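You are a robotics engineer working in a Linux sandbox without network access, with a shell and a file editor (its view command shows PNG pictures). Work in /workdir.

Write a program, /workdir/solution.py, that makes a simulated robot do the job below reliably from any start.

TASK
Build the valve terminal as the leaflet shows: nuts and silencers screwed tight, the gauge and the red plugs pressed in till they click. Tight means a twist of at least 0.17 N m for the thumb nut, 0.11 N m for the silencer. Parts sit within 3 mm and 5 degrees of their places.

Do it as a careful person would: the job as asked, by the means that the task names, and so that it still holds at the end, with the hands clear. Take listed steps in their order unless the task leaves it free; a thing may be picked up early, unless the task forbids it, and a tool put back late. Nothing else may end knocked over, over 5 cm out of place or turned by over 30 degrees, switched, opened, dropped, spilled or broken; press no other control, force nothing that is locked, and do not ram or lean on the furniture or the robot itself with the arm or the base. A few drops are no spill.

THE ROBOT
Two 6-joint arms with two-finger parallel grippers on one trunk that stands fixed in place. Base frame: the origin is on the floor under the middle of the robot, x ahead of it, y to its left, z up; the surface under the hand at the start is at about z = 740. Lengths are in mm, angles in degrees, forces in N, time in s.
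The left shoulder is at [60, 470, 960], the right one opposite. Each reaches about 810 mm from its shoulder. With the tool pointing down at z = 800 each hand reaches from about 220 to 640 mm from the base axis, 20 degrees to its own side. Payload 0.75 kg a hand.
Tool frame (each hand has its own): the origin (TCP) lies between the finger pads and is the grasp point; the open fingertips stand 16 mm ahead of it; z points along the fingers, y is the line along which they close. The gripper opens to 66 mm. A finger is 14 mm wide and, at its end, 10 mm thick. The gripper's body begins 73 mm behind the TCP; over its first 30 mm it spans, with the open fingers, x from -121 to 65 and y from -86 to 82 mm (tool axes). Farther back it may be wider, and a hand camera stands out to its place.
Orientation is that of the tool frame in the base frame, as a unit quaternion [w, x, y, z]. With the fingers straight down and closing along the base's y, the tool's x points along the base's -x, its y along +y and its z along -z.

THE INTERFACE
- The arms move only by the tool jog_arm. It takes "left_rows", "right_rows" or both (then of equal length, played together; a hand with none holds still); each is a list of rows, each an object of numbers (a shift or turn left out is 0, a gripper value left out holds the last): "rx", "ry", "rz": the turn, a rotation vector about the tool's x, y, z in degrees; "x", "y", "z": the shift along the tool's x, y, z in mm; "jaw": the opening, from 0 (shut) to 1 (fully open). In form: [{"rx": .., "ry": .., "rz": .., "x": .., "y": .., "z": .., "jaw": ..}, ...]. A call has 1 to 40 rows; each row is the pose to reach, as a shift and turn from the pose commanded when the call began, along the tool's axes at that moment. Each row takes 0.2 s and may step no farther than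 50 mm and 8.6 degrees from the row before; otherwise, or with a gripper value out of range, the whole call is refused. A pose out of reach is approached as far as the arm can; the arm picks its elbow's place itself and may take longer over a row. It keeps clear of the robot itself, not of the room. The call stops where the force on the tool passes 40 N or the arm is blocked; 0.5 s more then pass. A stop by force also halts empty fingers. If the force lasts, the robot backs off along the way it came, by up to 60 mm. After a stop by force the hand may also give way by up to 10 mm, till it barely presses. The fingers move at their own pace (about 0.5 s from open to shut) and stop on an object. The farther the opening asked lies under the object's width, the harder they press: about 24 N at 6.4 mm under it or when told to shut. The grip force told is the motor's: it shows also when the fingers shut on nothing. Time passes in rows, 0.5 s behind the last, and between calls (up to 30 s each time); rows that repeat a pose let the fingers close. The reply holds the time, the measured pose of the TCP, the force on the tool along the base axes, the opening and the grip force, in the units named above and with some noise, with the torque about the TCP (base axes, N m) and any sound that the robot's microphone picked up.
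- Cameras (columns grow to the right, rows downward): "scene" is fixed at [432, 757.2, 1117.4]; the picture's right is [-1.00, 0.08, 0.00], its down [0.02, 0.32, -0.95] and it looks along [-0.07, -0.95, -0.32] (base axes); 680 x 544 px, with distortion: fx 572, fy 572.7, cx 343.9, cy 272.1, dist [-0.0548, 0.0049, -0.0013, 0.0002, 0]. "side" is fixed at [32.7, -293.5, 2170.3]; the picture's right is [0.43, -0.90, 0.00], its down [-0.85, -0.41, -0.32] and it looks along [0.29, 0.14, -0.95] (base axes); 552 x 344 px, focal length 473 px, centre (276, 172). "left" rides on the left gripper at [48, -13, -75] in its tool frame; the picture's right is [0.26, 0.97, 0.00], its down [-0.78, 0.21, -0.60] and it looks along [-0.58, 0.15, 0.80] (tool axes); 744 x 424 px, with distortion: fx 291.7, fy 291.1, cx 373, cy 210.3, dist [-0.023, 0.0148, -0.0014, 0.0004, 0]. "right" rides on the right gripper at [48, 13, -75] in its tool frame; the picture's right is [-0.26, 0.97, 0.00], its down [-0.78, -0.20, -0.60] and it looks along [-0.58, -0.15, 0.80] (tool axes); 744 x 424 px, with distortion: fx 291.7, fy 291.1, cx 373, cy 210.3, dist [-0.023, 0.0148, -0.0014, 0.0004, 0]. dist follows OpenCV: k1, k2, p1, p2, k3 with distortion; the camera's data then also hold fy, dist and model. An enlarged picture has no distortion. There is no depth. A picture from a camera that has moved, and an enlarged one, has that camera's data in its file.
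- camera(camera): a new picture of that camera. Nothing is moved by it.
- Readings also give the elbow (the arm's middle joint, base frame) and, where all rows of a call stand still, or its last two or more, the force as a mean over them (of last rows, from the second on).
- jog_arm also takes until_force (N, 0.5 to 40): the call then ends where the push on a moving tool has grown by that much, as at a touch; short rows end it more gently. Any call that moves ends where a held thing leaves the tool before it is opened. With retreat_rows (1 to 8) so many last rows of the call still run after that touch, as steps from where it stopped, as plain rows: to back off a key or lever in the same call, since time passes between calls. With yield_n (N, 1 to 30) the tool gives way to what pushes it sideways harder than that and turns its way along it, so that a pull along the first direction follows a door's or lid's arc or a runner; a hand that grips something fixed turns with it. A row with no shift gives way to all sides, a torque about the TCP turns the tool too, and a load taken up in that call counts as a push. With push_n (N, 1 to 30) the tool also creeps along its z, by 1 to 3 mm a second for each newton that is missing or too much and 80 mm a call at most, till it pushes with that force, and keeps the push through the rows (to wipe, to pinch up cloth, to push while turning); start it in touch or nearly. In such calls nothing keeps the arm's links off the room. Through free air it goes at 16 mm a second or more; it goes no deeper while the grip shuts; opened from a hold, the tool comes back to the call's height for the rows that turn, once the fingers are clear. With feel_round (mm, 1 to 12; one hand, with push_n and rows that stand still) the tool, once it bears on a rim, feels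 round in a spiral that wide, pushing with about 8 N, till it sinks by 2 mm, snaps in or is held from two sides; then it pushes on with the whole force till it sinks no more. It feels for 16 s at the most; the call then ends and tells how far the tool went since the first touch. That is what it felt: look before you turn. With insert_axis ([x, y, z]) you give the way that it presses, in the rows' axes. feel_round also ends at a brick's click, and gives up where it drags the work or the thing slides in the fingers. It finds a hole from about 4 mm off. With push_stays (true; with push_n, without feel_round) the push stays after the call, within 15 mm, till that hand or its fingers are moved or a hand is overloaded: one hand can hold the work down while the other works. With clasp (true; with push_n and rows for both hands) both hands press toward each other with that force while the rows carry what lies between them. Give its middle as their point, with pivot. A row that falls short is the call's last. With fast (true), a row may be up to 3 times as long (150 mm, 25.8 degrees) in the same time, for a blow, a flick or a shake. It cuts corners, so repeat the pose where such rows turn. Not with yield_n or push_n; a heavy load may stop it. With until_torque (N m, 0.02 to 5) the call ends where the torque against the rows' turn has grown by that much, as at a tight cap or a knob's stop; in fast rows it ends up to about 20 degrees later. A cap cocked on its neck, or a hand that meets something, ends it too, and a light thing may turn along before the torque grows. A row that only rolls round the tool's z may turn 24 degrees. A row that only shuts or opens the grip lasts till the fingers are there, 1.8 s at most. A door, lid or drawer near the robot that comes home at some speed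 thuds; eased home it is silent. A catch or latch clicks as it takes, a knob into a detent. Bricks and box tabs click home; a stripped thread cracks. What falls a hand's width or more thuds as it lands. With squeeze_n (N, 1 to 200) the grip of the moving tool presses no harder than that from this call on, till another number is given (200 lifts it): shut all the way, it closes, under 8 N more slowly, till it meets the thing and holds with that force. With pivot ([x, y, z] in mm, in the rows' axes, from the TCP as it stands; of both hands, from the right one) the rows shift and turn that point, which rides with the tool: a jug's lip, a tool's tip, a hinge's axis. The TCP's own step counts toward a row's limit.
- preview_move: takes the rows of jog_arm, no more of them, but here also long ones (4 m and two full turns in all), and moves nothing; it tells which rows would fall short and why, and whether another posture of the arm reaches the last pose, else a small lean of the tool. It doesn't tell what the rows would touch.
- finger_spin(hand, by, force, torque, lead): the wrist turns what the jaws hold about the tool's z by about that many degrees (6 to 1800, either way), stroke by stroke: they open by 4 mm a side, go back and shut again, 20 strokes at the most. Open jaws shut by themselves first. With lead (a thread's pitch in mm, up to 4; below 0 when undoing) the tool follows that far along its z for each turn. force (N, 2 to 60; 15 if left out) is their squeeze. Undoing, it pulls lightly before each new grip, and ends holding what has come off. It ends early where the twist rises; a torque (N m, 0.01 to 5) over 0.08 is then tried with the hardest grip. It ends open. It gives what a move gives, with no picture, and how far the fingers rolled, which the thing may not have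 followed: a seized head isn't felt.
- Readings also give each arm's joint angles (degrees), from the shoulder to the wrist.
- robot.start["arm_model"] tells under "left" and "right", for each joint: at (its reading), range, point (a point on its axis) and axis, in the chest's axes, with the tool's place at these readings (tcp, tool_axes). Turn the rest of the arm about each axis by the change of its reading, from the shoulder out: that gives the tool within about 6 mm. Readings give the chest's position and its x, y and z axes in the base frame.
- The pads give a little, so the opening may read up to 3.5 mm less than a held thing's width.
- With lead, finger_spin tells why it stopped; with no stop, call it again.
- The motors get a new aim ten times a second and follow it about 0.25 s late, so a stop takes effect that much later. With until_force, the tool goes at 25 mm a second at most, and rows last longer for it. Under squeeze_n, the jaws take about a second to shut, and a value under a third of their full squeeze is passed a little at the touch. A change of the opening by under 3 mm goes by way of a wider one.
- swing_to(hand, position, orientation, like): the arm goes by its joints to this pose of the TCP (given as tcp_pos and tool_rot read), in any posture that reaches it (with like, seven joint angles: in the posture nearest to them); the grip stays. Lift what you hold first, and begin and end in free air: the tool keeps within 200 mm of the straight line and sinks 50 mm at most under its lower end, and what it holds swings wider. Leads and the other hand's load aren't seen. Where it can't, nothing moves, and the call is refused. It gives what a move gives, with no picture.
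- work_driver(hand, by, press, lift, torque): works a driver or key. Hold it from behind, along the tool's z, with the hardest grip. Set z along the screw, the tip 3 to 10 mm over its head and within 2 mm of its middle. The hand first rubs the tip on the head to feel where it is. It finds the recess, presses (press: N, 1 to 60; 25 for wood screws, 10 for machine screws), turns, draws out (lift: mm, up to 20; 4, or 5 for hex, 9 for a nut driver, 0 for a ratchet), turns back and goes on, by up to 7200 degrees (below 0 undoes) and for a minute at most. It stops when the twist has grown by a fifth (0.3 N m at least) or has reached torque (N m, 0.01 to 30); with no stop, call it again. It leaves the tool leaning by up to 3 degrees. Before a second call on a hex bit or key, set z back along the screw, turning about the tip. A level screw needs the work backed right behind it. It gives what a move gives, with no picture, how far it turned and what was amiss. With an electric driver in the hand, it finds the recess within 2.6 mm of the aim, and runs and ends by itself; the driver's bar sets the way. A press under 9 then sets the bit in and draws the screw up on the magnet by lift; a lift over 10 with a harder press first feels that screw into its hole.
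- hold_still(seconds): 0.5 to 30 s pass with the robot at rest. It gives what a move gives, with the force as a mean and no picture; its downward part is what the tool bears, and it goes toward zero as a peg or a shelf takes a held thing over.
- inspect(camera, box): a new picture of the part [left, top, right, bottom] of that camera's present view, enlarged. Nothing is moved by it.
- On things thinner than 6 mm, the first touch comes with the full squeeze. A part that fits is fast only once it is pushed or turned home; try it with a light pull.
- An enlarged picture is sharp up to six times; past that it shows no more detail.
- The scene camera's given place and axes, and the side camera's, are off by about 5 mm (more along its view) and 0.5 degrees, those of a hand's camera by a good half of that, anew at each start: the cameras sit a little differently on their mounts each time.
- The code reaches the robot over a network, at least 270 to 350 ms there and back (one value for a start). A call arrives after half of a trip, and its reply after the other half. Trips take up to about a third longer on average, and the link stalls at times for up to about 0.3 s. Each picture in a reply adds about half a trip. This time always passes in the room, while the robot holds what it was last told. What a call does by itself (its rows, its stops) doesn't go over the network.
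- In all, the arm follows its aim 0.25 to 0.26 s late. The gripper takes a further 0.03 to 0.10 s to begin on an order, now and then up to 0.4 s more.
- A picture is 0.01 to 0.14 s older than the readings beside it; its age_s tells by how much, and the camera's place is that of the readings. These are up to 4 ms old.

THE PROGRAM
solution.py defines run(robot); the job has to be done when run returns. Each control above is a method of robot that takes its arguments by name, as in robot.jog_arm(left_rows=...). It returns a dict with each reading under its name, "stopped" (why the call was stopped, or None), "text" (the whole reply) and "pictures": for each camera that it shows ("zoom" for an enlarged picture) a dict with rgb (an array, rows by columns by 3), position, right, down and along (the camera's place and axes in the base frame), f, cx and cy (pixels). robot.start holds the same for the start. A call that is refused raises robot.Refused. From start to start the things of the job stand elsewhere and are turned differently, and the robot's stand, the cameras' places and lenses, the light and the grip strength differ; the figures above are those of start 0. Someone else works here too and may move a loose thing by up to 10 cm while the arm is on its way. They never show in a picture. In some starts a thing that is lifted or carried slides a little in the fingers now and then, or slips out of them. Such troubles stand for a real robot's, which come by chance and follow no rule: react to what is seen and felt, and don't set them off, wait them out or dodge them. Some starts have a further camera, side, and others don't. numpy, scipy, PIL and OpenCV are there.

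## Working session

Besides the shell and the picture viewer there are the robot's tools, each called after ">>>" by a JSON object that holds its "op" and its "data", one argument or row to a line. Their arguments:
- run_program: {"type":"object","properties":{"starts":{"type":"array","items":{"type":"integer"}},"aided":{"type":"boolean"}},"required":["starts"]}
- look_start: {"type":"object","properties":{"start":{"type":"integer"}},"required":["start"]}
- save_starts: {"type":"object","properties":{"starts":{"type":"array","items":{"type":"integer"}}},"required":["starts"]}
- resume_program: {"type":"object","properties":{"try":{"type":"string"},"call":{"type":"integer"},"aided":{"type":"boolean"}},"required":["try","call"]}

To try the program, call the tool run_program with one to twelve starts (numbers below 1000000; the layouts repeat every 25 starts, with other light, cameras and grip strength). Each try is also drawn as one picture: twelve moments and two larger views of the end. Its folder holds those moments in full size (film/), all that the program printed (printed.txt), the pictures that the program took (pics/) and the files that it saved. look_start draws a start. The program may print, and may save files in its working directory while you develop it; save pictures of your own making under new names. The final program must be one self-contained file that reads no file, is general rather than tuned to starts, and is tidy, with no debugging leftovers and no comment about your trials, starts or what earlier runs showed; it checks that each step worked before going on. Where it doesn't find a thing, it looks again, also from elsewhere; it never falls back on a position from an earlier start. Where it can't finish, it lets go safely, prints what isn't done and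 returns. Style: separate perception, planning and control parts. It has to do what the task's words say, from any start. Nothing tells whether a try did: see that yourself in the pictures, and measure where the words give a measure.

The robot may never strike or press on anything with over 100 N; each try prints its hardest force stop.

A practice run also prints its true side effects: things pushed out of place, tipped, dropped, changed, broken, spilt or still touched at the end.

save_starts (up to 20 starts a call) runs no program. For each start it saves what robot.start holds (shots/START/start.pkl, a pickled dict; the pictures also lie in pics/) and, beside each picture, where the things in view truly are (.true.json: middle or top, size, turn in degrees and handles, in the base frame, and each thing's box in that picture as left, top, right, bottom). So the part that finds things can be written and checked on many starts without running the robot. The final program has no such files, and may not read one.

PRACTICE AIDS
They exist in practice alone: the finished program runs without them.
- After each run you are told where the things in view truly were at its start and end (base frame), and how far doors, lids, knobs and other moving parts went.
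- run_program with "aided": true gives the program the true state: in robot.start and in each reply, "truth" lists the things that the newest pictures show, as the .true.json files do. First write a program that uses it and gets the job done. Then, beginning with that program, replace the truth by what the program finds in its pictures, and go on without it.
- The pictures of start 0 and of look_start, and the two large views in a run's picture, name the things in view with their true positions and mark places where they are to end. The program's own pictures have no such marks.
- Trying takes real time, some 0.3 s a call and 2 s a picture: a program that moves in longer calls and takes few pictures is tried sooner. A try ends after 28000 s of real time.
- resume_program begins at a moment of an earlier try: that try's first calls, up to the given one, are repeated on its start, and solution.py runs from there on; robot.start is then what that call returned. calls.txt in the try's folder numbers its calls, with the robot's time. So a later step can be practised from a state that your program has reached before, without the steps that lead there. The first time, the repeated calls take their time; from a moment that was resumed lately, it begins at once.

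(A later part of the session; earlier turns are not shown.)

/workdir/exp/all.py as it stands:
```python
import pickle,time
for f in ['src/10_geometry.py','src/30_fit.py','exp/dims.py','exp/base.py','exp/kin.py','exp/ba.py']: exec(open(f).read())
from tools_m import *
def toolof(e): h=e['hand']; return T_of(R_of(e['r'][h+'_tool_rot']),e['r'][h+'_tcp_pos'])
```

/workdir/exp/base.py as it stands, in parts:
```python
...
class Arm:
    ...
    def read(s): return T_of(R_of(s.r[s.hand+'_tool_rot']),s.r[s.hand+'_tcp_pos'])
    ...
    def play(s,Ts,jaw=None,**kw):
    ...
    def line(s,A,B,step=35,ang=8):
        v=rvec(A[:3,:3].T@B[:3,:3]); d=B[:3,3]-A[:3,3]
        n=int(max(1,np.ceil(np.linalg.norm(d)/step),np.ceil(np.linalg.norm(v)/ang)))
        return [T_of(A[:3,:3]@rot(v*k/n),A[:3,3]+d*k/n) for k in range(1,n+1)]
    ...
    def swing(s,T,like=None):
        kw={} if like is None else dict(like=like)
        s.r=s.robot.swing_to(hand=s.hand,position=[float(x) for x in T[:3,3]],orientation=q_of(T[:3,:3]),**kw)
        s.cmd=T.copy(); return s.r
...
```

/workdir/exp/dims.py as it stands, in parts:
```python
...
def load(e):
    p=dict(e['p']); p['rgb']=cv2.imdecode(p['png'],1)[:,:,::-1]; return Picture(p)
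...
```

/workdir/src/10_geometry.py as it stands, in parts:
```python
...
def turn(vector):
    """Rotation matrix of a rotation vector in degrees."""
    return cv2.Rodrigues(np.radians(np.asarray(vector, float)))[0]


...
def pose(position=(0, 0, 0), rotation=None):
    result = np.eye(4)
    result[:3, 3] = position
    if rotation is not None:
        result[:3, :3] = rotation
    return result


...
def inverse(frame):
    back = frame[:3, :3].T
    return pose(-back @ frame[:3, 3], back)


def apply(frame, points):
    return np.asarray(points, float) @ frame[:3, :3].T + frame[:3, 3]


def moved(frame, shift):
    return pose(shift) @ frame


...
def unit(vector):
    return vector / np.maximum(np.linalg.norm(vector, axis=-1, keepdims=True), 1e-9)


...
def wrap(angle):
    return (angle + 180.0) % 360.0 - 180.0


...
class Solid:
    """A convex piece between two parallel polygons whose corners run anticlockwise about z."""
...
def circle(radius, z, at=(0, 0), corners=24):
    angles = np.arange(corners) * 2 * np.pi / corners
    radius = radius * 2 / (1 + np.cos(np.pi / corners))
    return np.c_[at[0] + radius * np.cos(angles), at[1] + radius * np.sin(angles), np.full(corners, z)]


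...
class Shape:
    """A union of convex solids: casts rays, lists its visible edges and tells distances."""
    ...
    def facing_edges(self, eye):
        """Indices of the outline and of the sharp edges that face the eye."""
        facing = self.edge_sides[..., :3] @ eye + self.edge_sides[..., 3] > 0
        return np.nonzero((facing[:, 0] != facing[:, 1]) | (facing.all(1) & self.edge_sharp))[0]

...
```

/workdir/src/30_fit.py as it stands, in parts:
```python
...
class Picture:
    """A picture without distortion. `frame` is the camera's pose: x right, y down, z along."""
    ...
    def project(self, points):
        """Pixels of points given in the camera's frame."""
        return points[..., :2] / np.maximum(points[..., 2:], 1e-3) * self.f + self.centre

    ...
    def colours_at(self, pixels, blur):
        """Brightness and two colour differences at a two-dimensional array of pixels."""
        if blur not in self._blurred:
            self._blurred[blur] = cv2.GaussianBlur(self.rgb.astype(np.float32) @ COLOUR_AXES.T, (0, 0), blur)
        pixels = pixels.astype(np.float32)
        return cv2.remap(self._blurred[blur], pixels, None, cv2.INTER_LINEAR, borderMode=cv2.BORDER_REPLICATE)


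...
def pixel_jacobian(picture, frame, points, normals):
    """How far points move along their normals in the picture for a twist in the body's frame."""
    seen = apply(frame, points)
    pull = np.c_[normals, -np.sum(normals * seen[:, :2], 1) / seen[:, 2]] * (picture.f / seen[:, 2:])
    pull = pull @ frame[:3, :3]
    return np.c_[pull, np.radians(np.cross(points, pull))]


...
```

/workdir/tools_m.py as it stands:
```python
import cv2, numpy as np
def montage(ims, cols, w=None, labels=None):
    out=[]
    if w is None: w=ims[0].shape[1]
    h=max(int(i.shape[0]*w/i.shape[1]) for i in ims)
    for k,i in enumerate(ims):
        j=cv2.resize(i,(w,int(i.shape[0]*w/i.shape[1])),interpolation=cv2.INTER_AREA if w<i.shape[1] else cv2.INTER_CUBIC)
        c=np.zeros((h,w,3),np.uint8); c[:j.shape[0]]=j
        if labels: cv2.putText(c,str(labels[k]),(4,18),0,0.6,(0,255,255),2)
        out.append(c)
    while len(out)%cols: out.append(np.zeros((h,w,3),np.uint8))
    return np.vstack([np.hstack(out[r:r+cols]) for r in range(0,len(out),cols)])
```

View /workdir/tmp/a.png

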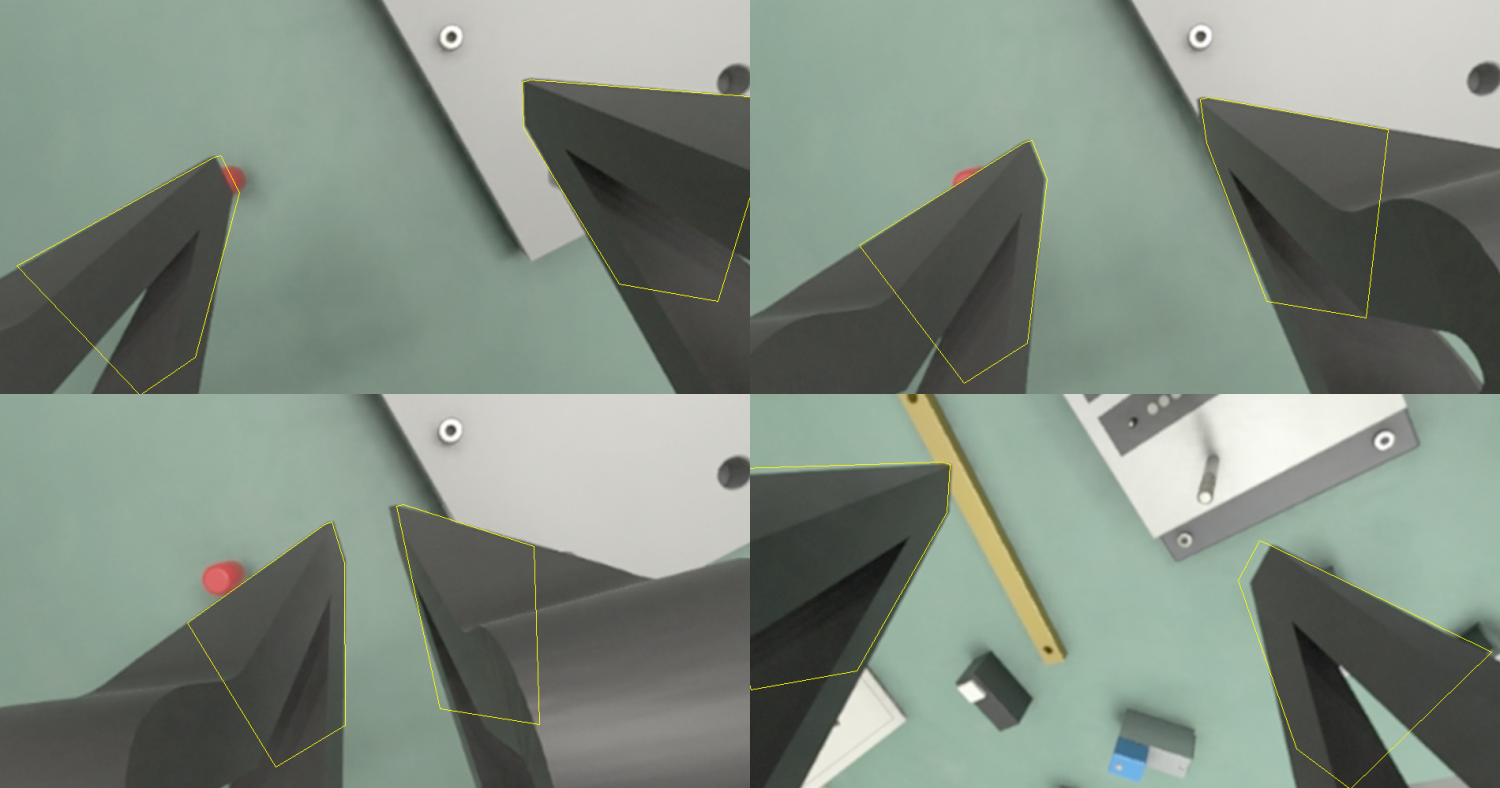

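View /workdir/tmp/b.png

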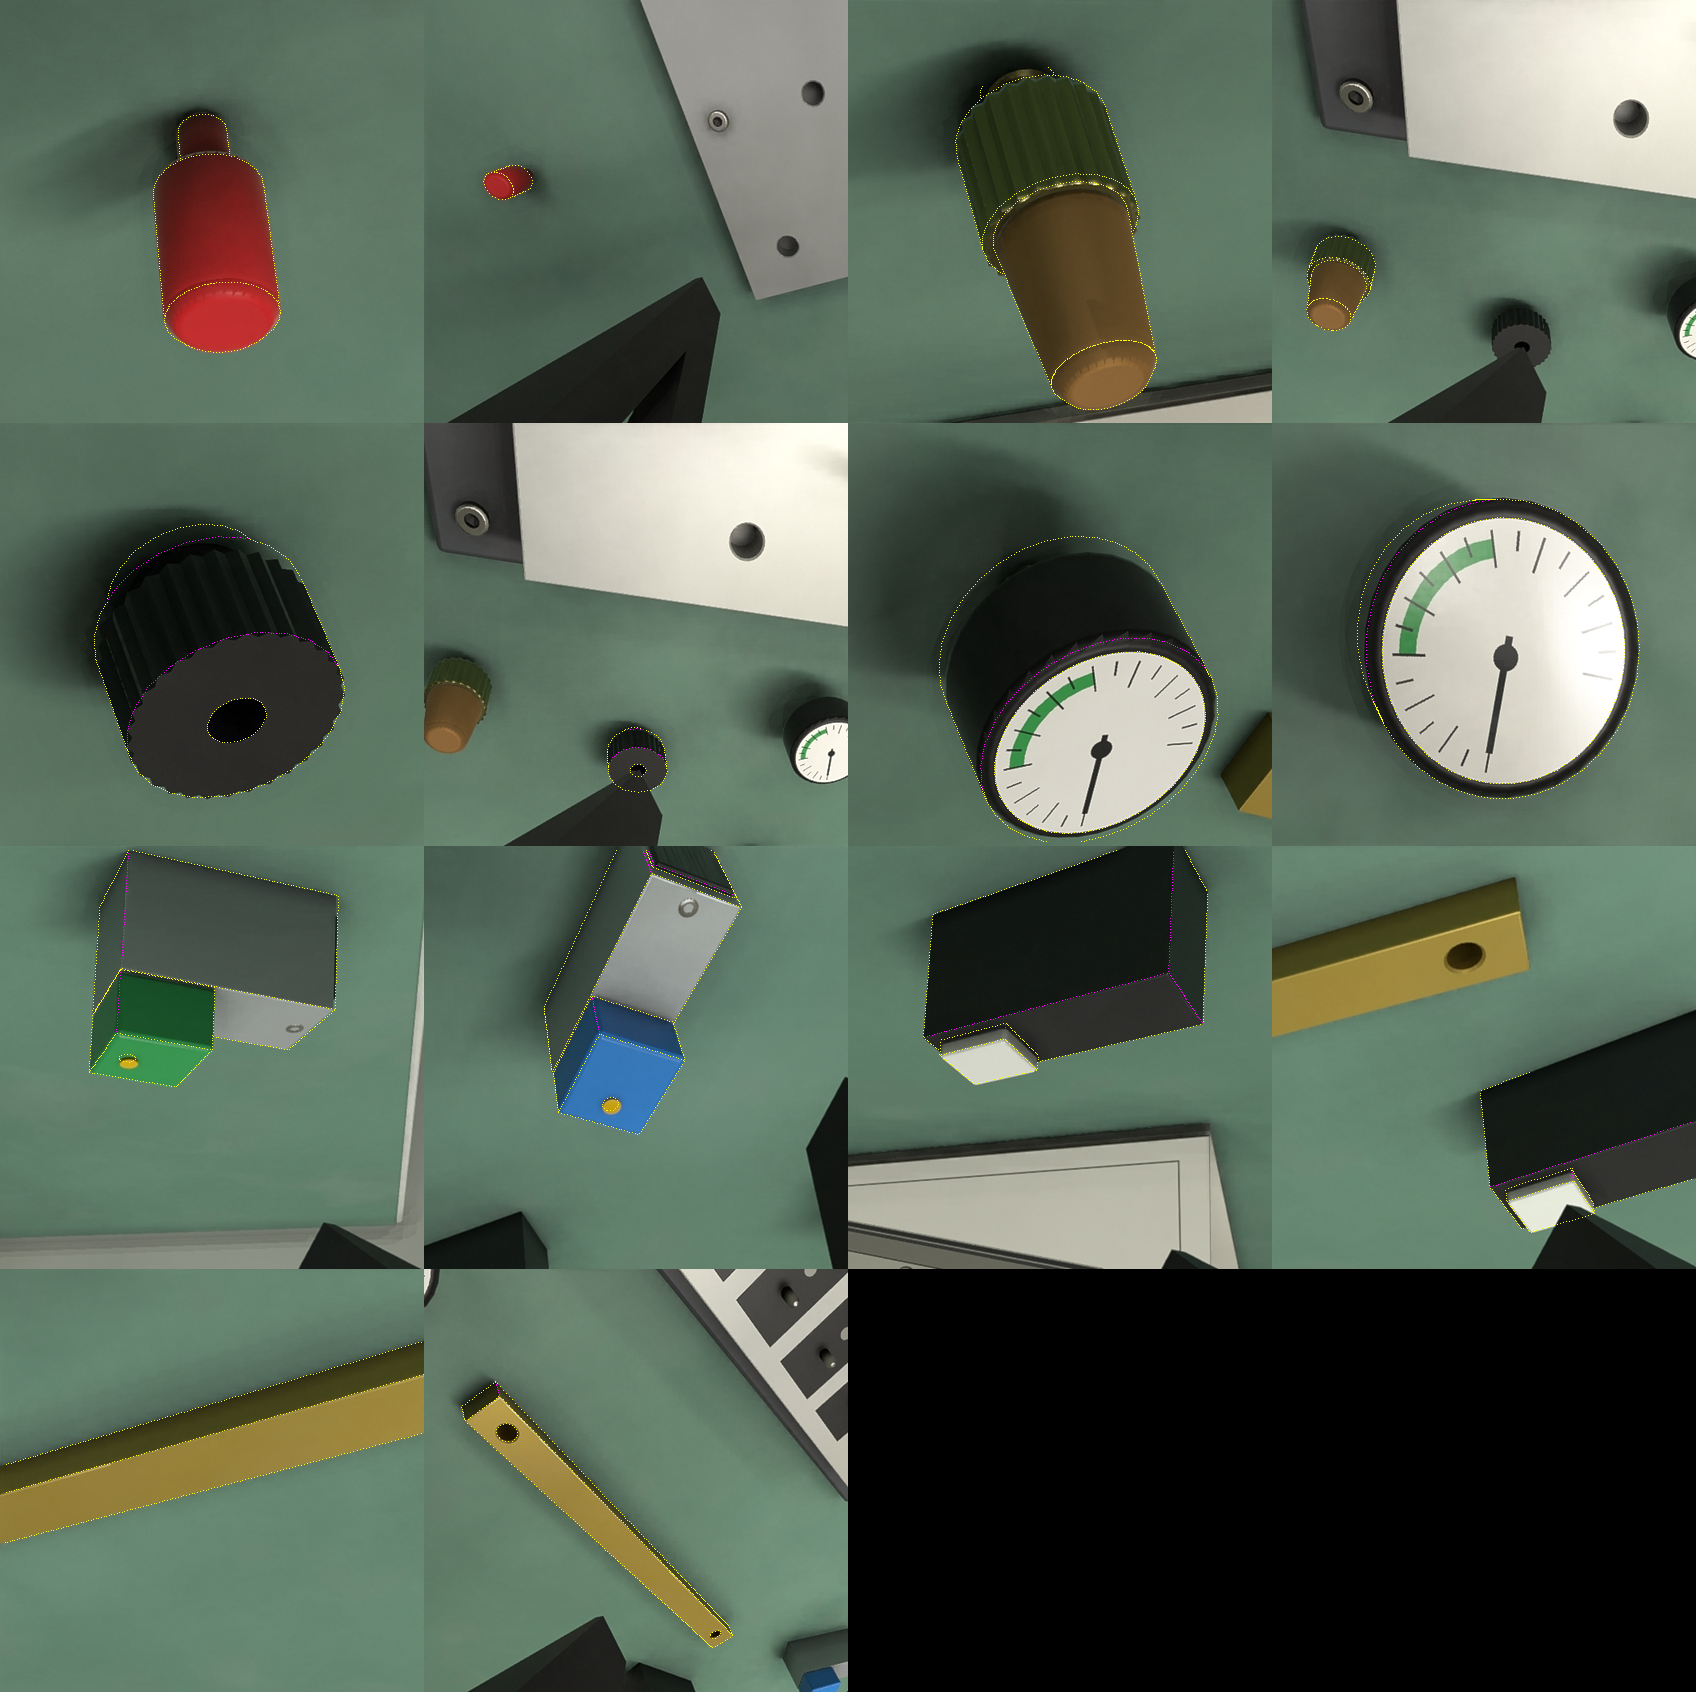

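```bash
cd /workdir; cat > tmp/a7c.py <<'E'
exec(open('exp/all.py').read())
from scipy.optimize import least_squares
log=pickle.load(open('runs/006_start0/log.pkl','rb'))
pics=[e for e in log if e['kind']=='pic']
NOM={'right':pose([48.1,12.55,-74.9],turn([-25.713,-33.341,100.736])),'left':pose([48.1,-12.55,-74.9],turn([-31.149,-23.98,72.376]))}
obs=[]; groups=[]
for e in [e for e in pics if e['tag']=='jaw'][:5]: obs.append((load(e),'right',e['r']['right_gripper_width'],0))
groups=['right']
for s in range(28):
    d=pickle.load(open(f'shots/{s}/start.pkl','rb'))
    for h in('right','left'):
        if (s,h)==(0,'right'): continue
        obs.append((Picture(d['pictures'][h]),h,66.0,len(groups))); groups.append(h)
def tipshape(x,w):
    z0,w0,i0,o0,w1,i1,o1,wo1=x; s=[]
    for sign in(1,-1):
        def ring(z,wi,wo,a,b):
            r=np.array([[-wi,w/2+a,z],[wi,w/2+a,z],[wo,w/2+b,z],[-wo,w/2+b,z]])
            return r if sign>0 else r*[-1,-1,1]
        s.append(Solid(ring(-24,w1,wo1,i1,o1),ring(z0,w0,w0,i0,o0),BLACK))
    return Shape(s)
def outline(p,sh,fr):
    S=[]
    e=sh.facing_edges(inverse(fr)[:3,3]); eye=inverse(fr)[:3,3]
    fac=sh.edge_sides[e][...,:3]@eye+sh.edge_sides[e][...,3]>0
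    e=e[(fac[:,0]!=fac[:,1])&(sh.edge_ends[e][:,:,2].max(1)>0)]
    E=[];T=[]
    for k in e:
        L=np.linalg.norm(sh.edge_ends[k,0]-sh.edge_ends[k,1])
        for t in np.arange(0.5,L-0.4,1.0 if L<12 else 2.5)/L: E.append(k);T.append(t)
    return np.array(E),np.array(T)
def at(sh,E,T): e=sh.edge_ends[E]; return e[:,0]+T[:,None]*(e[:,1]-e[:,0])
x=np.array([16,5.2,0,1.5,19,4.5,17,17.]); x0=x.copy(); m=np.zeros((len(groups),3))
for it in range(9):
    A=np.zeros((8+m.size,)*2); b=np.zeros(8+m.size); med=[]
    for p,h,w,g in obs:
        sh=tipshape(x,w); fr=inverse(moved(NOM[h],m[g])); E,T=outline(p,sh,fr); P=at(sh,E,T); ok=P[:,2]>-18; E,T,P=E[ok],T[ok],P[ok]
        u=p.project(apply(fr,P)); n=unit((p.project(apply(fr,at(sh,E,T+.01)))-u)[:,::-1]*[1,-1])
        c=p.project(apply(fr,sh.centres[sh.edge_owner[E]])); n*=np.sign(np.sum(n*(u-c),1))[:,None]
        R=[22,16,10,8,6,4,3,3,3][it]; o=np.arange(-R-3,R+3.1,0.5)
        prof=p.colours_at(u[:,None]+o[:,None]*n[:,None],0.8)[...,0]
        gr=(prof[:,8:-4]-prof[:,4:-8])*(prof[:,:-12]<62); k=gr.argmax(1); i=np.arange(len(k)); miss=o[6:-6][k]
        wt=(gr[i,k]>15)/(1+(miss/(R/2))**2)**2; med.append(np.median(np.abs(miss[wt>0])) if (wt>0).any() else 9)
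        J=np.zeros((len(k),len(b)))
        for j in range(8): J[:,j]=np.sum((p.project(apply(fr,at(tipshape(x+np.eye(8)[j]*.05,w),E,T)))-u)*n,1)/.05
        J[:,8+3*g:11+3*g]=-pixel_jacobian(p,fr,P,n)[:,:3]
        A+=J.T@(J*wt[:,None]); b+=J.T@(wt*miss)
    pr=np.r_[np.full(8,1/2.**2),np.full(m.size,1/2.5**2)]*3
    if it<2: pr[:8]=1e3
    s=np.linalg.solve(A+np.diag(pr),b-pr*np.r_[x-x0,m.ravel()]); x=x+s[:8]; m=m+s[8:].reshape(-1,3)
    print(it,x,np.median(med),np.max(med))
print(m[0],m[1],m.mean(0),m.std(0),np.abs(m).max(0))
ims=[]
for k in (0,3,5,10):
    p,h,w,g=obs[k]; fr=inverse(moved(NOM[h],m[g])); sh=tipshape(x,w)
    im=cv2.resize((255*(p.rgb[:,:,::-1]/255.)**.6).astype('u1'),None,fx=2,fy=2)
    for s in sh.solids:
        u=p.project(apply(fr,np.r_[s.top,s.bottom]))*2+.5
        cv2.polylines(im,[cv2.convexHull(np.round(u).astype('i4'))],True,(0,255,255),1)
    ims.append(im[150:650,300:1250])
cv2.imwrite('tmp/a.png',montage(ims,2,650))
E
./py tmp/a7c.py
```

```text
0 [16.33  5.43  0.25  1.71 19.    4.47 16.8  16.05] 6.5 20.0
1 [16.57  5.5   0.4   1.62 18.5   4.42 16.67 15.91] 1.0 3.75
2 [16.16  5.23  0.28  2.11 17.28  3.34 19.19 13.65] 0.5 1.5
3 [16.28  5.15  0.3   2.3  17.19  3.33 19.34 13.46] 0.5 1.0
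4 [16.32  5.16  0.31  2.22 17.19  3.33 19.21 13.47] 0.5 1.0
5 [16.4   5.16  0.35  2.23 17.28  3.4  19.14 13.54] 0.5 1.0
6 [16.51  5.16  0.4   2.33 17.37  3.48 19.05 13.64] 0.5 1.0
7 [16.58  5.18  0.42  2.26 17.39  3.49 19.07 13.66] 0.5 1.0
8 [16.59  5.17  0.43  2.32 17.43  3.53 19.01 13.7 ] 0.5 1.0
[-1.29 -3.68  1.4 ] [-5.84 -1.05  4.63] [-2.54  0.14 -0.01] [2.31 1.98 2.7 ] [7.73 4.37 5.98]
```

View /workdir/tmp/a.png

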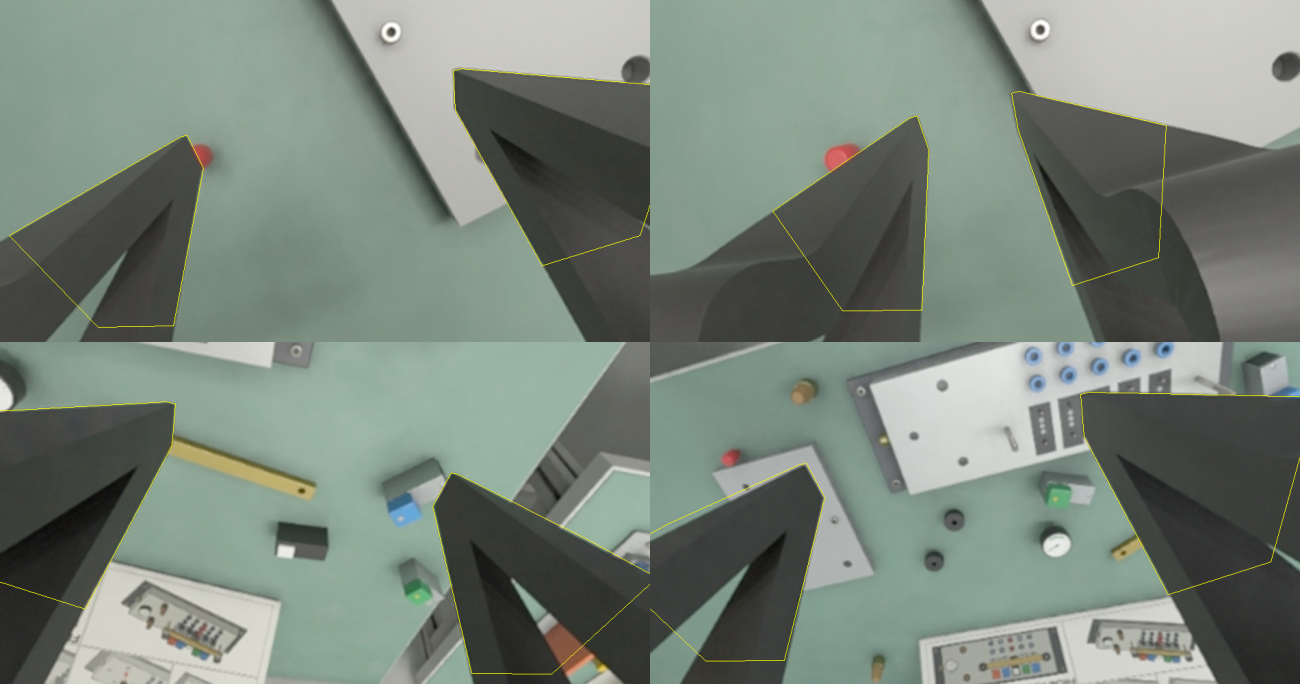

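```bash
cd /workdir
cat > src/40_kin.py <<'E'


# ======================================================================================
# Planning: the arms' kinematics
# ======================================================================================

UPPER_ARM = (59.55, 300.0)
FOREARM = 300.0
WRIST_TO_TCP = 199.6


def about(axis, angle):
    c, s = np.cos(np.radians(angle)), np.sin(np.radians(angle))
    if axis == "z":
        return np.array([[c, -s, 0], [s, c, 0], [0, 0, 1]])
    return np.array([[c, 0, s], [0, 1, 0], [-s, 0, c]])


class Linkage:
    """The nominal arm. Joints: waist, shoulder, elbow, forearm roll, wrist pitch, wrist roll."""

    def __init__(self, hand, start):
        model = start["arm_model"][hand]
        self.shoulder = np.array(model["point"][1]) + np.round(start["chest position"])
        self.sense = np.array([1, 1, 1, 1, 1, 1]) if hand == "right" else np.array([-1, 1, 1, -1, 1, -1])
        self.low, self.high = np.delete(np.array(model["range"]), 2, axis=0).T

    def points(self, joints):
        """The elbow, the wrist and the tool's pose."""
        q = joints * self.sense
        upper = about("z", q[0]) @ about("y", q[1])
        elbow = self.shoulder + upper @ [UPPER_ARM[0], 0, UPPER_ARM[1]]
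        fore = upper @ about("y", q[2])
        wrist = elbow + FOREARM * fore[:, 2]
        tool = fore @ about("z", q[3]) @ about("y", q[4]) @ about("z", q[5])
        return elbow, wrist, pose(wrist + WRIST_TO_TCP * tool[:, 2], tool)

    def forward(self, joints):
        return self.points(joints)[2]

    def backward(self, tool, near=None):
        """Joint angles for a pose of the tool, elbow up and wrist bent down; None when it is too far."""
        reach = tool[:3, 3] - WRIST_TO_TCP * tool[:3, 2] - self.shoulder
        upper, offset = np.hypot(*UPPER_ARM), np.arctan2(*UPPER_ARM)
        cosine = (reach @ reach - upper ** 2 - FOREARM ** 2) / (2 * upper * FOREARM)
        if abs(cosine) > 1:
            return None
        bend = np.arccos(cosine)
        lean = np.arctan2(np.hypot(*reach[:2]), reach[2]) - np.arctan2(FOREARM * np.sin(bend), upper + FOREARM * cosine)
        arm = np.degrees([np.arctan2(reach[1], reach[0]), lean - offset, bend + offset])
        rest = (about("z", arm[0]) @ about("y", arm[1] + arm[2])).T @ tool[:3, :3]
        wrist = np.degrees([np.arctan2(rest[1, 2], rest[0, 2]), np.arccos(np.clip(rest[2, 2], -1, 1)),
                            np.arctan2(rest[2, 1], -rest[2, 0])])
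        joints = np.r_[arm, wrist] * self.sense
        return joints if near is None else near + wrap(joints - near)
E
cat > exp/e3.py <<'E'
def run(robot):
    log=[]; out=[]
    try:
        for hand,p,yaw in(('right',[400,-70,880],45),('left',[480,200,880],-30)):
            A=Arm(robot,hand,log); K=Linkage(hand,robot.start)
            O=Arm(robot,'left',log)
            if hand=='right': O.swing(tool([330,400,1050]))
            A.swing(tool(p,yaw))
            q0=K.backward(A.cmd)
            def rec(tag,qc,qt): out.append((hand,tag,qc,qt,K.backward(A.read()),np.delete(A.q(),2),A.r[hand+'_force'],A.r['time']))
            rec('swing',q0,q0)
            sc=np.array([.4,1,1,.5,.6,.5])
            for s in list(np.arange(1,9)*.4)+list(3.2-np.arange(1,17)*.3)+list(-1.6+np.arange(1,17)*.3):
                q=q0+s*sc*[1,1,-1,1,1,1]; A.play([K.forward(q)]); rec('ramp',q,q)
            rng=np.random.default_rng(1)
            for k in range(10):
                q=q0+rng.uniform(-2,2,6); amp=np.array([.5,2,1.6,.8,1.0,.8])*[1,1,-1,1,1,1]
                seq=[1,-.85,.7,-.58,.46,-.35,.25,-.15,0] if k<5 else [1,1,-.8,-.8,.6,.6,-.45,-.45,.3,.3,-.15,-.15,0]
                A.play([K.forward(q)]*2+[K.forward(q+amp*s) for s in seq]); rec('dith',q,q)
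            A.swing(tool([330,400*(1 if hand=='left' else -1),1050]))
    finally:
        pickle.dump(out,open('log.pkl','wb'))
E
cat src/10_geometry.py src/40_kin.py exp/base.py exp/e3.py > solution.py
```

```text
(no output)
```

>>> {"op": "run_program", "data": {
  "starts": [0,3,7]
}}

```text
start 0: the program ran to its end; ended at 167 s after 105 calls; force stops 0; side effects: none; picture: runs/007_start0/film.png
truly, at the start (base frame, mm): solenoid valve middle [500.0, 168.0, 763.0], turned -135.0 degrees; solenoid valve middle [631.0, 228.0, 763.0], turned 145.0 degrees; blanking block middle [592.0, 78.0, 757.0], turned -179.0 degrees; solenoid valve middle [353.0, 120.0, 763.0], turned 177.0 degrees; solenoid valve middle [286.0, 188.0, 763.0], turned 26.0 degrees; clamp bar middle [512.0, -22.0, 745.0], turned -102.0 degrees; thumb nut middle [567.0, -186.0, 749.0], turned -127.0 degrees; silencer middle [462.0, -319.0, 762.0], turned -109.0 degrees; blanking plug middle [425.0, -581.0, 754.0], turned -32.0 degrees; thumb nut middle [491.0, -255.0, 749.0], turned -67.0 degrees; silencer middle [576.0, -253.0, 762.0], turned -167.0 degrees; blanking plug middle [290.0, -478.0, 754.0], turned -148.0 degrees; pressure gauge middle [464.0, -177.0, 757.0], turned 143.0 degrees
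truly, at the end (base frame, mm): solenoid valve middle [500.0, 168.0, 763.0], turned -135.0 degrees; solenoid valve middle [631.0, 228.0, 763.0], turned 145.0 degrees; blanking block middle [592.0, 78.0, 757.0], turned -179.0 degrees; solenoid valve middle [353.0, 120.0, 763.0], turned 177.0 degrees; solenoid valve middle [286.0, 188.0, 763.0], turned 26.0 degrees; clamp bar middle [512.0, -22.0, 745.0], turned -102.0 degrees; thumb nut middle [567.0, -186.0, 749.0], turned -127.0 degrees; silencer middle [462.0, -319.0, 762.0], turned -109.0 degrees; blanking plug middle [425.0, -581.0, 754.0], turned -32.0 degrees; thumb nut middle [491.0, -255.0, 749.0], turned -67.0 degrees; silencer middle [576.0, -253.0, 762.0], turned -167.0 degrees; blanking plug middle [290.0, -478.0, 754.0], turned -148.0 degrees; pressure gauge middle [464.0, -177.0, 757.0], turned 143.0 degrees; light sensor middle [554.0, 452.0, 770.0], turned -90.0 degrees; reflector middle [609.0, 452.0, 773.0], turned -90.0 degrees; side guide middle [637.0, 526.0, 749.0], turned 0.0 degrees

start 3: the program ran to its end; ended at 160 s after 105 calls; force stops 0; side effects: none; picture: runs/007_start3/film.png
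truly, at the start (base frame, mm): solenoid valve middle [446.0, 131.0, 763.0], turned -74.0 degrees; solenoid valve middle [506.0, -75.0, 763.0], turned 158.0 degrees; blanking block middle [645.0, 274.0, 757.0], turned 42.0 degrees; solenoid valve middle [491.0, 207.0, 763.0], turned -134.0 degrees; solenoid valve middle [372.0, 249.0, 763.0], turned -47.0 degrees; clamp bar middle [584.0, 68.0, 745.0], turned 116.0 degrees; thumb nut middle [568.0, -248.0, 749.0], turned -24.0 degrees; silencer middle [332.0, -307.0, 762.0], turned 151.0 degrees; blanking plug middle [374.0, -412.0, 754.0], turned -164.0 degrees; thumb nut middle [515.0, -208.0, 749.0], turned 102.0 degrees; silencer middle [731.0, -384.0, 762.0], turned 124.0 degrees; blanking plug middle [323.0, -80.0, 754.0], turned -92.0 degrees; pressure gauge middle [569.0, -97.0, 757.0], turned 69.0 degrees
truly, at the end (base frame, mm): solenoid valve middle [446.0, 131.0, 763.0], turned -74.0 degrees; solenoid valve middle [506.0, -75.0, 763.0], turned 158.0 degrees; blanking block middle [645.0, 274.0, 757.0], turned 42.0 degrees; solenoid valve middle [491.0, 207.0, 763.0], turned -134.0 degrees; solenoid valve middle [372.0, 249.0, 763.0], turned -47.0 degrees; clamp bar middle [584.0, 68.0, 745.0], turned 116.0 degrees; thumb nut middle [568.0, -248.0, 749.0], turned -24.0 degrees; silencer middle [332.0, -307.0, 762.0], turned 151.0 degrees; blanking plug middle [374.0, -412.0, 754.0], turned -164.0 degrees; thumb nut middle [515.0, -208.0, 749.0], turned 102.0 degrees; silencer middle [731.0, -384.0, 762.0], turned 124.0 degrees; blanking plug middle [323.0, -80.0, 754.0], turned -92.0 degrees; pressure gauge middle [569.0, -97.0, 757.0], turned 69.0 degrees; light sensor middle [604.0, 502.0, 770.0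], turned -90.0 degrees; reflector middle [659.0, 502.0, 773.0], turned -90.0 degrees

start 7: the program ran to its end; ended at 171 s after 105 calls; force stops 0; side effects: none; picture: runs/007_start7/film.png
truly, at the start (base frame, mm): solenoid valve middle [676.0, 257.0, 763.0], turned -120.0 degrees; solenoid valve middle [348.0, 157.0, 763.0], turned 170.0 degrees; blanking block middle [458.0, 190.0, 757.0], turned 45.0 degrees; solenoid valve middle [448.0, 264.0, 763.0], turned -25.0 degrees; solenoid valve middle [397.0, 180.0, 763.0], turned 179.0 degrees; clamp bar middle [584.0, 91.0, 745.0], turned -47.0 degrees; thumb nut middle [317.0, 37.0, 749.0], turned -149.0 degrees; silencer middle [507.0, -80.0, 762.0], turned 109.0 degrees; blanking plug middle [387.0, -522.0, 754.0], turned 85.0 degrees; thumb nut middle [573.0, -110.0, 749.0], turned -166.0 degrees; silencer middle [400.0, -296.0, 762.0], turned -171.0 degrees; blanking plug middle [316.0, -268.0, 754.0], turned -150.0 degrees; pressure gauge middle [562.0, -205.0, 757.0], turned 75.0 degrees
truly, at the end (base frame, mm): solenoid valve middle [676.0, 257.0, 763.0], turned -120.0 degrees; solenoid valve middle [348.0, 157.0, 763.0], turned 170.0 degrees; blanking block middle [458.0, 190.0, 757.0], turned 45.0 degrees; solenoid valve middle [448.0, 264.0, 763.0], turned -25.0 degrees; solenoid valve middle [397.0, 180.0, 763.0], turned 179.0 degrees; clamp bar middle [584.0, 91.0, 745.0], turned -47.0 degrees; thumb nut middle [317.0, 37.0, 749.0], turned -149.0 degrees; silencer middle [507.0, -80.0, 762.0], turned 109.0 degrees; blanking plug middle [387.0, -522.0, 754.0], turned 85.0 degrees; thumb nut middle [573.0, -110.0, 749.0], turned -166.0 degrees; silencer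 middle [400.0, -296.0, 762.0], turned -171.0 degrees; blanking plug middle [316.0, -268.0, 754.0], turned -150.0 degrees; pressure gauge middle [562.0, -205.0, 757.0], turned 75.0 degrees; light sensor middle [604.0, 502.0, 770.0], turned -90.0 degrees; reflector middle [659.0, 502.0, 773.0], turned -90.0 degrees
```

```bash
cd /workdir; ls runs; cat > tmp/a9.py <<'E'
import pickle,glob,numpy as np,cv2
np.set_printoptions(precision=2,suppress=True,linewidth=200)
runs=sorted(glob.glob('runs/*'))[-3:]
W=np.full((6*200,6*250,3),255,'u1')
for r,d in enumerate(runs):
    out=pickle.load(open(d+'/log.pkl','rb'))
    for hi,h in enumerate(('right','left')):
        o=[x for x in out if x[0]==h]; q0=o[0][2]
        print(d,h,'ik-read',np.mean([x[4]-x[5] for x in o],0),'swing',o[0][4]-o[0][2])
        e=np.array([x[4]-x[2] for x in o if x[1]=='dith']); print('   dith',e[:5].mean(0),e[:5].std(0),e[5:].mean(0),e[5:].std(0))
        for j in range(6):
            sc=25/np.array([.4,1,1,.5,.6,.5])[j]
            c=np.array([j*250+125,(r*2+hi)*200+100]); pts=np.array([[x[2][j]-q0[j],-(x[4][j]-q0[j])] for x in o if x[1]!='dith'])*sc+c
            cv2.line(W,tuple(c+[-90,90]),tuple(c+[90,-90]),(200,200,200))
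            cv2.polylines(W,[np.round(pts).astype('i4')],False,(255,0,0),1,cv2.LINE_AA)
            for p in pts: cv2.circle(W,tuple(np.round(p).astype(int)),2,(0,0,255),-1)
cv2.imwrite('tmp/a.png',W)
E
./py tmp/a9.py
```

```text
002_start1
004_start0
005_start0
006_start0
007_start0
007_start3
007_start7
runs/007_start0 right ik-read [ 0.   -0.02  0.07 -0.01 -0.11  0.04] swing [0.16 0.32 0.76 0.02 0.45 0.13]
   dith [ 0.05  1.76  0.4  -0.02 -0.04  0.13] [0.06 0.38 0.43 0.07 0.13 0.12] [ 0.03  1.32  0.51 -0.04 -0.14  0.05] [0.08 0.24 0.31 0.09 0.18 0.07]
runs/007_start0 left ik-read [-0.   -0.01  0.04 -0.01 -0.08  0.05] swing [-0.22  0.14  1.03  0.18  0.09  0.29]
   dith [ 0.05  1.49  0.63  0.02 -0.04  0.1 ] [0.06 0.23 0.1  0.12 0.05 0.12] [-0.01  1.35  0.3   0.05  0.02 -0.07] [0.04 0.11 0.12 0.06 0.09 0.09]
runs/007_start3 right ik-read [ 0.   -0.02  0.07 -0.01 -0.11  0.06] swing [ 0.09  0.13  1.1  -0.04  0.2   0.07]
   dith [ 0.05  1.78  0.36 -0.08  0.02  0.04] [0.06 0.38 0.17 0.15 0.11 0.12] [ 0.05  1.35  0.53 -0.05 -0.12  0.03] [0.05 0.13 0.17 0.05 0.32 0.12]
runs/007_start3 left ik-read [-0.   -0.01  0.05 -0.01 -0.09  0.05] swing [-0.11  0.24  0.87 -0.05  0.23  0.26]
   dith [-0.    1.74  0.43 -0.01 -0.03 -0.09] [0.04 0.39 0.08 0.12 0.07 0.08] [ 0.03  1.31  0.47 -0.09  0.    0.04] [0.08 0.18 0.09 0.11 0.14 0.14]
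runs/007_start7 right ik-read [-0.   -0.    0.03 -0.01 -0.07  0.04] swing [0.18 0.23 0.9  0.02 0.15 0.15]
   dith [-0.01  1.85  0.42  0.   -0.11 -0.08] [0.04 0.25 0.07 0.04 0.11 0.1 ] [ 0.02  1.43  0.45 -0.07 -0.03 -0.05] [0.06 0.17 0.17 0.07 0.09 0.15]
runs/007_start7 left ik-read [-0.01 -0.02  0.06  0.01 -0.09  0.05] swing [-0.16  0.13  0.91  0.02  0.15  0.28]
   dith [ 0.05  1.56  0.58 -0.04 -0.16  0.07] [0.05 0.36 0.1  0.1  0.09 0.12] [ 0.01  1.13  0.52 -0.03 -0.08 -0.02] [0.05 0.08 0.16 0.06 0.07 0.17]
```

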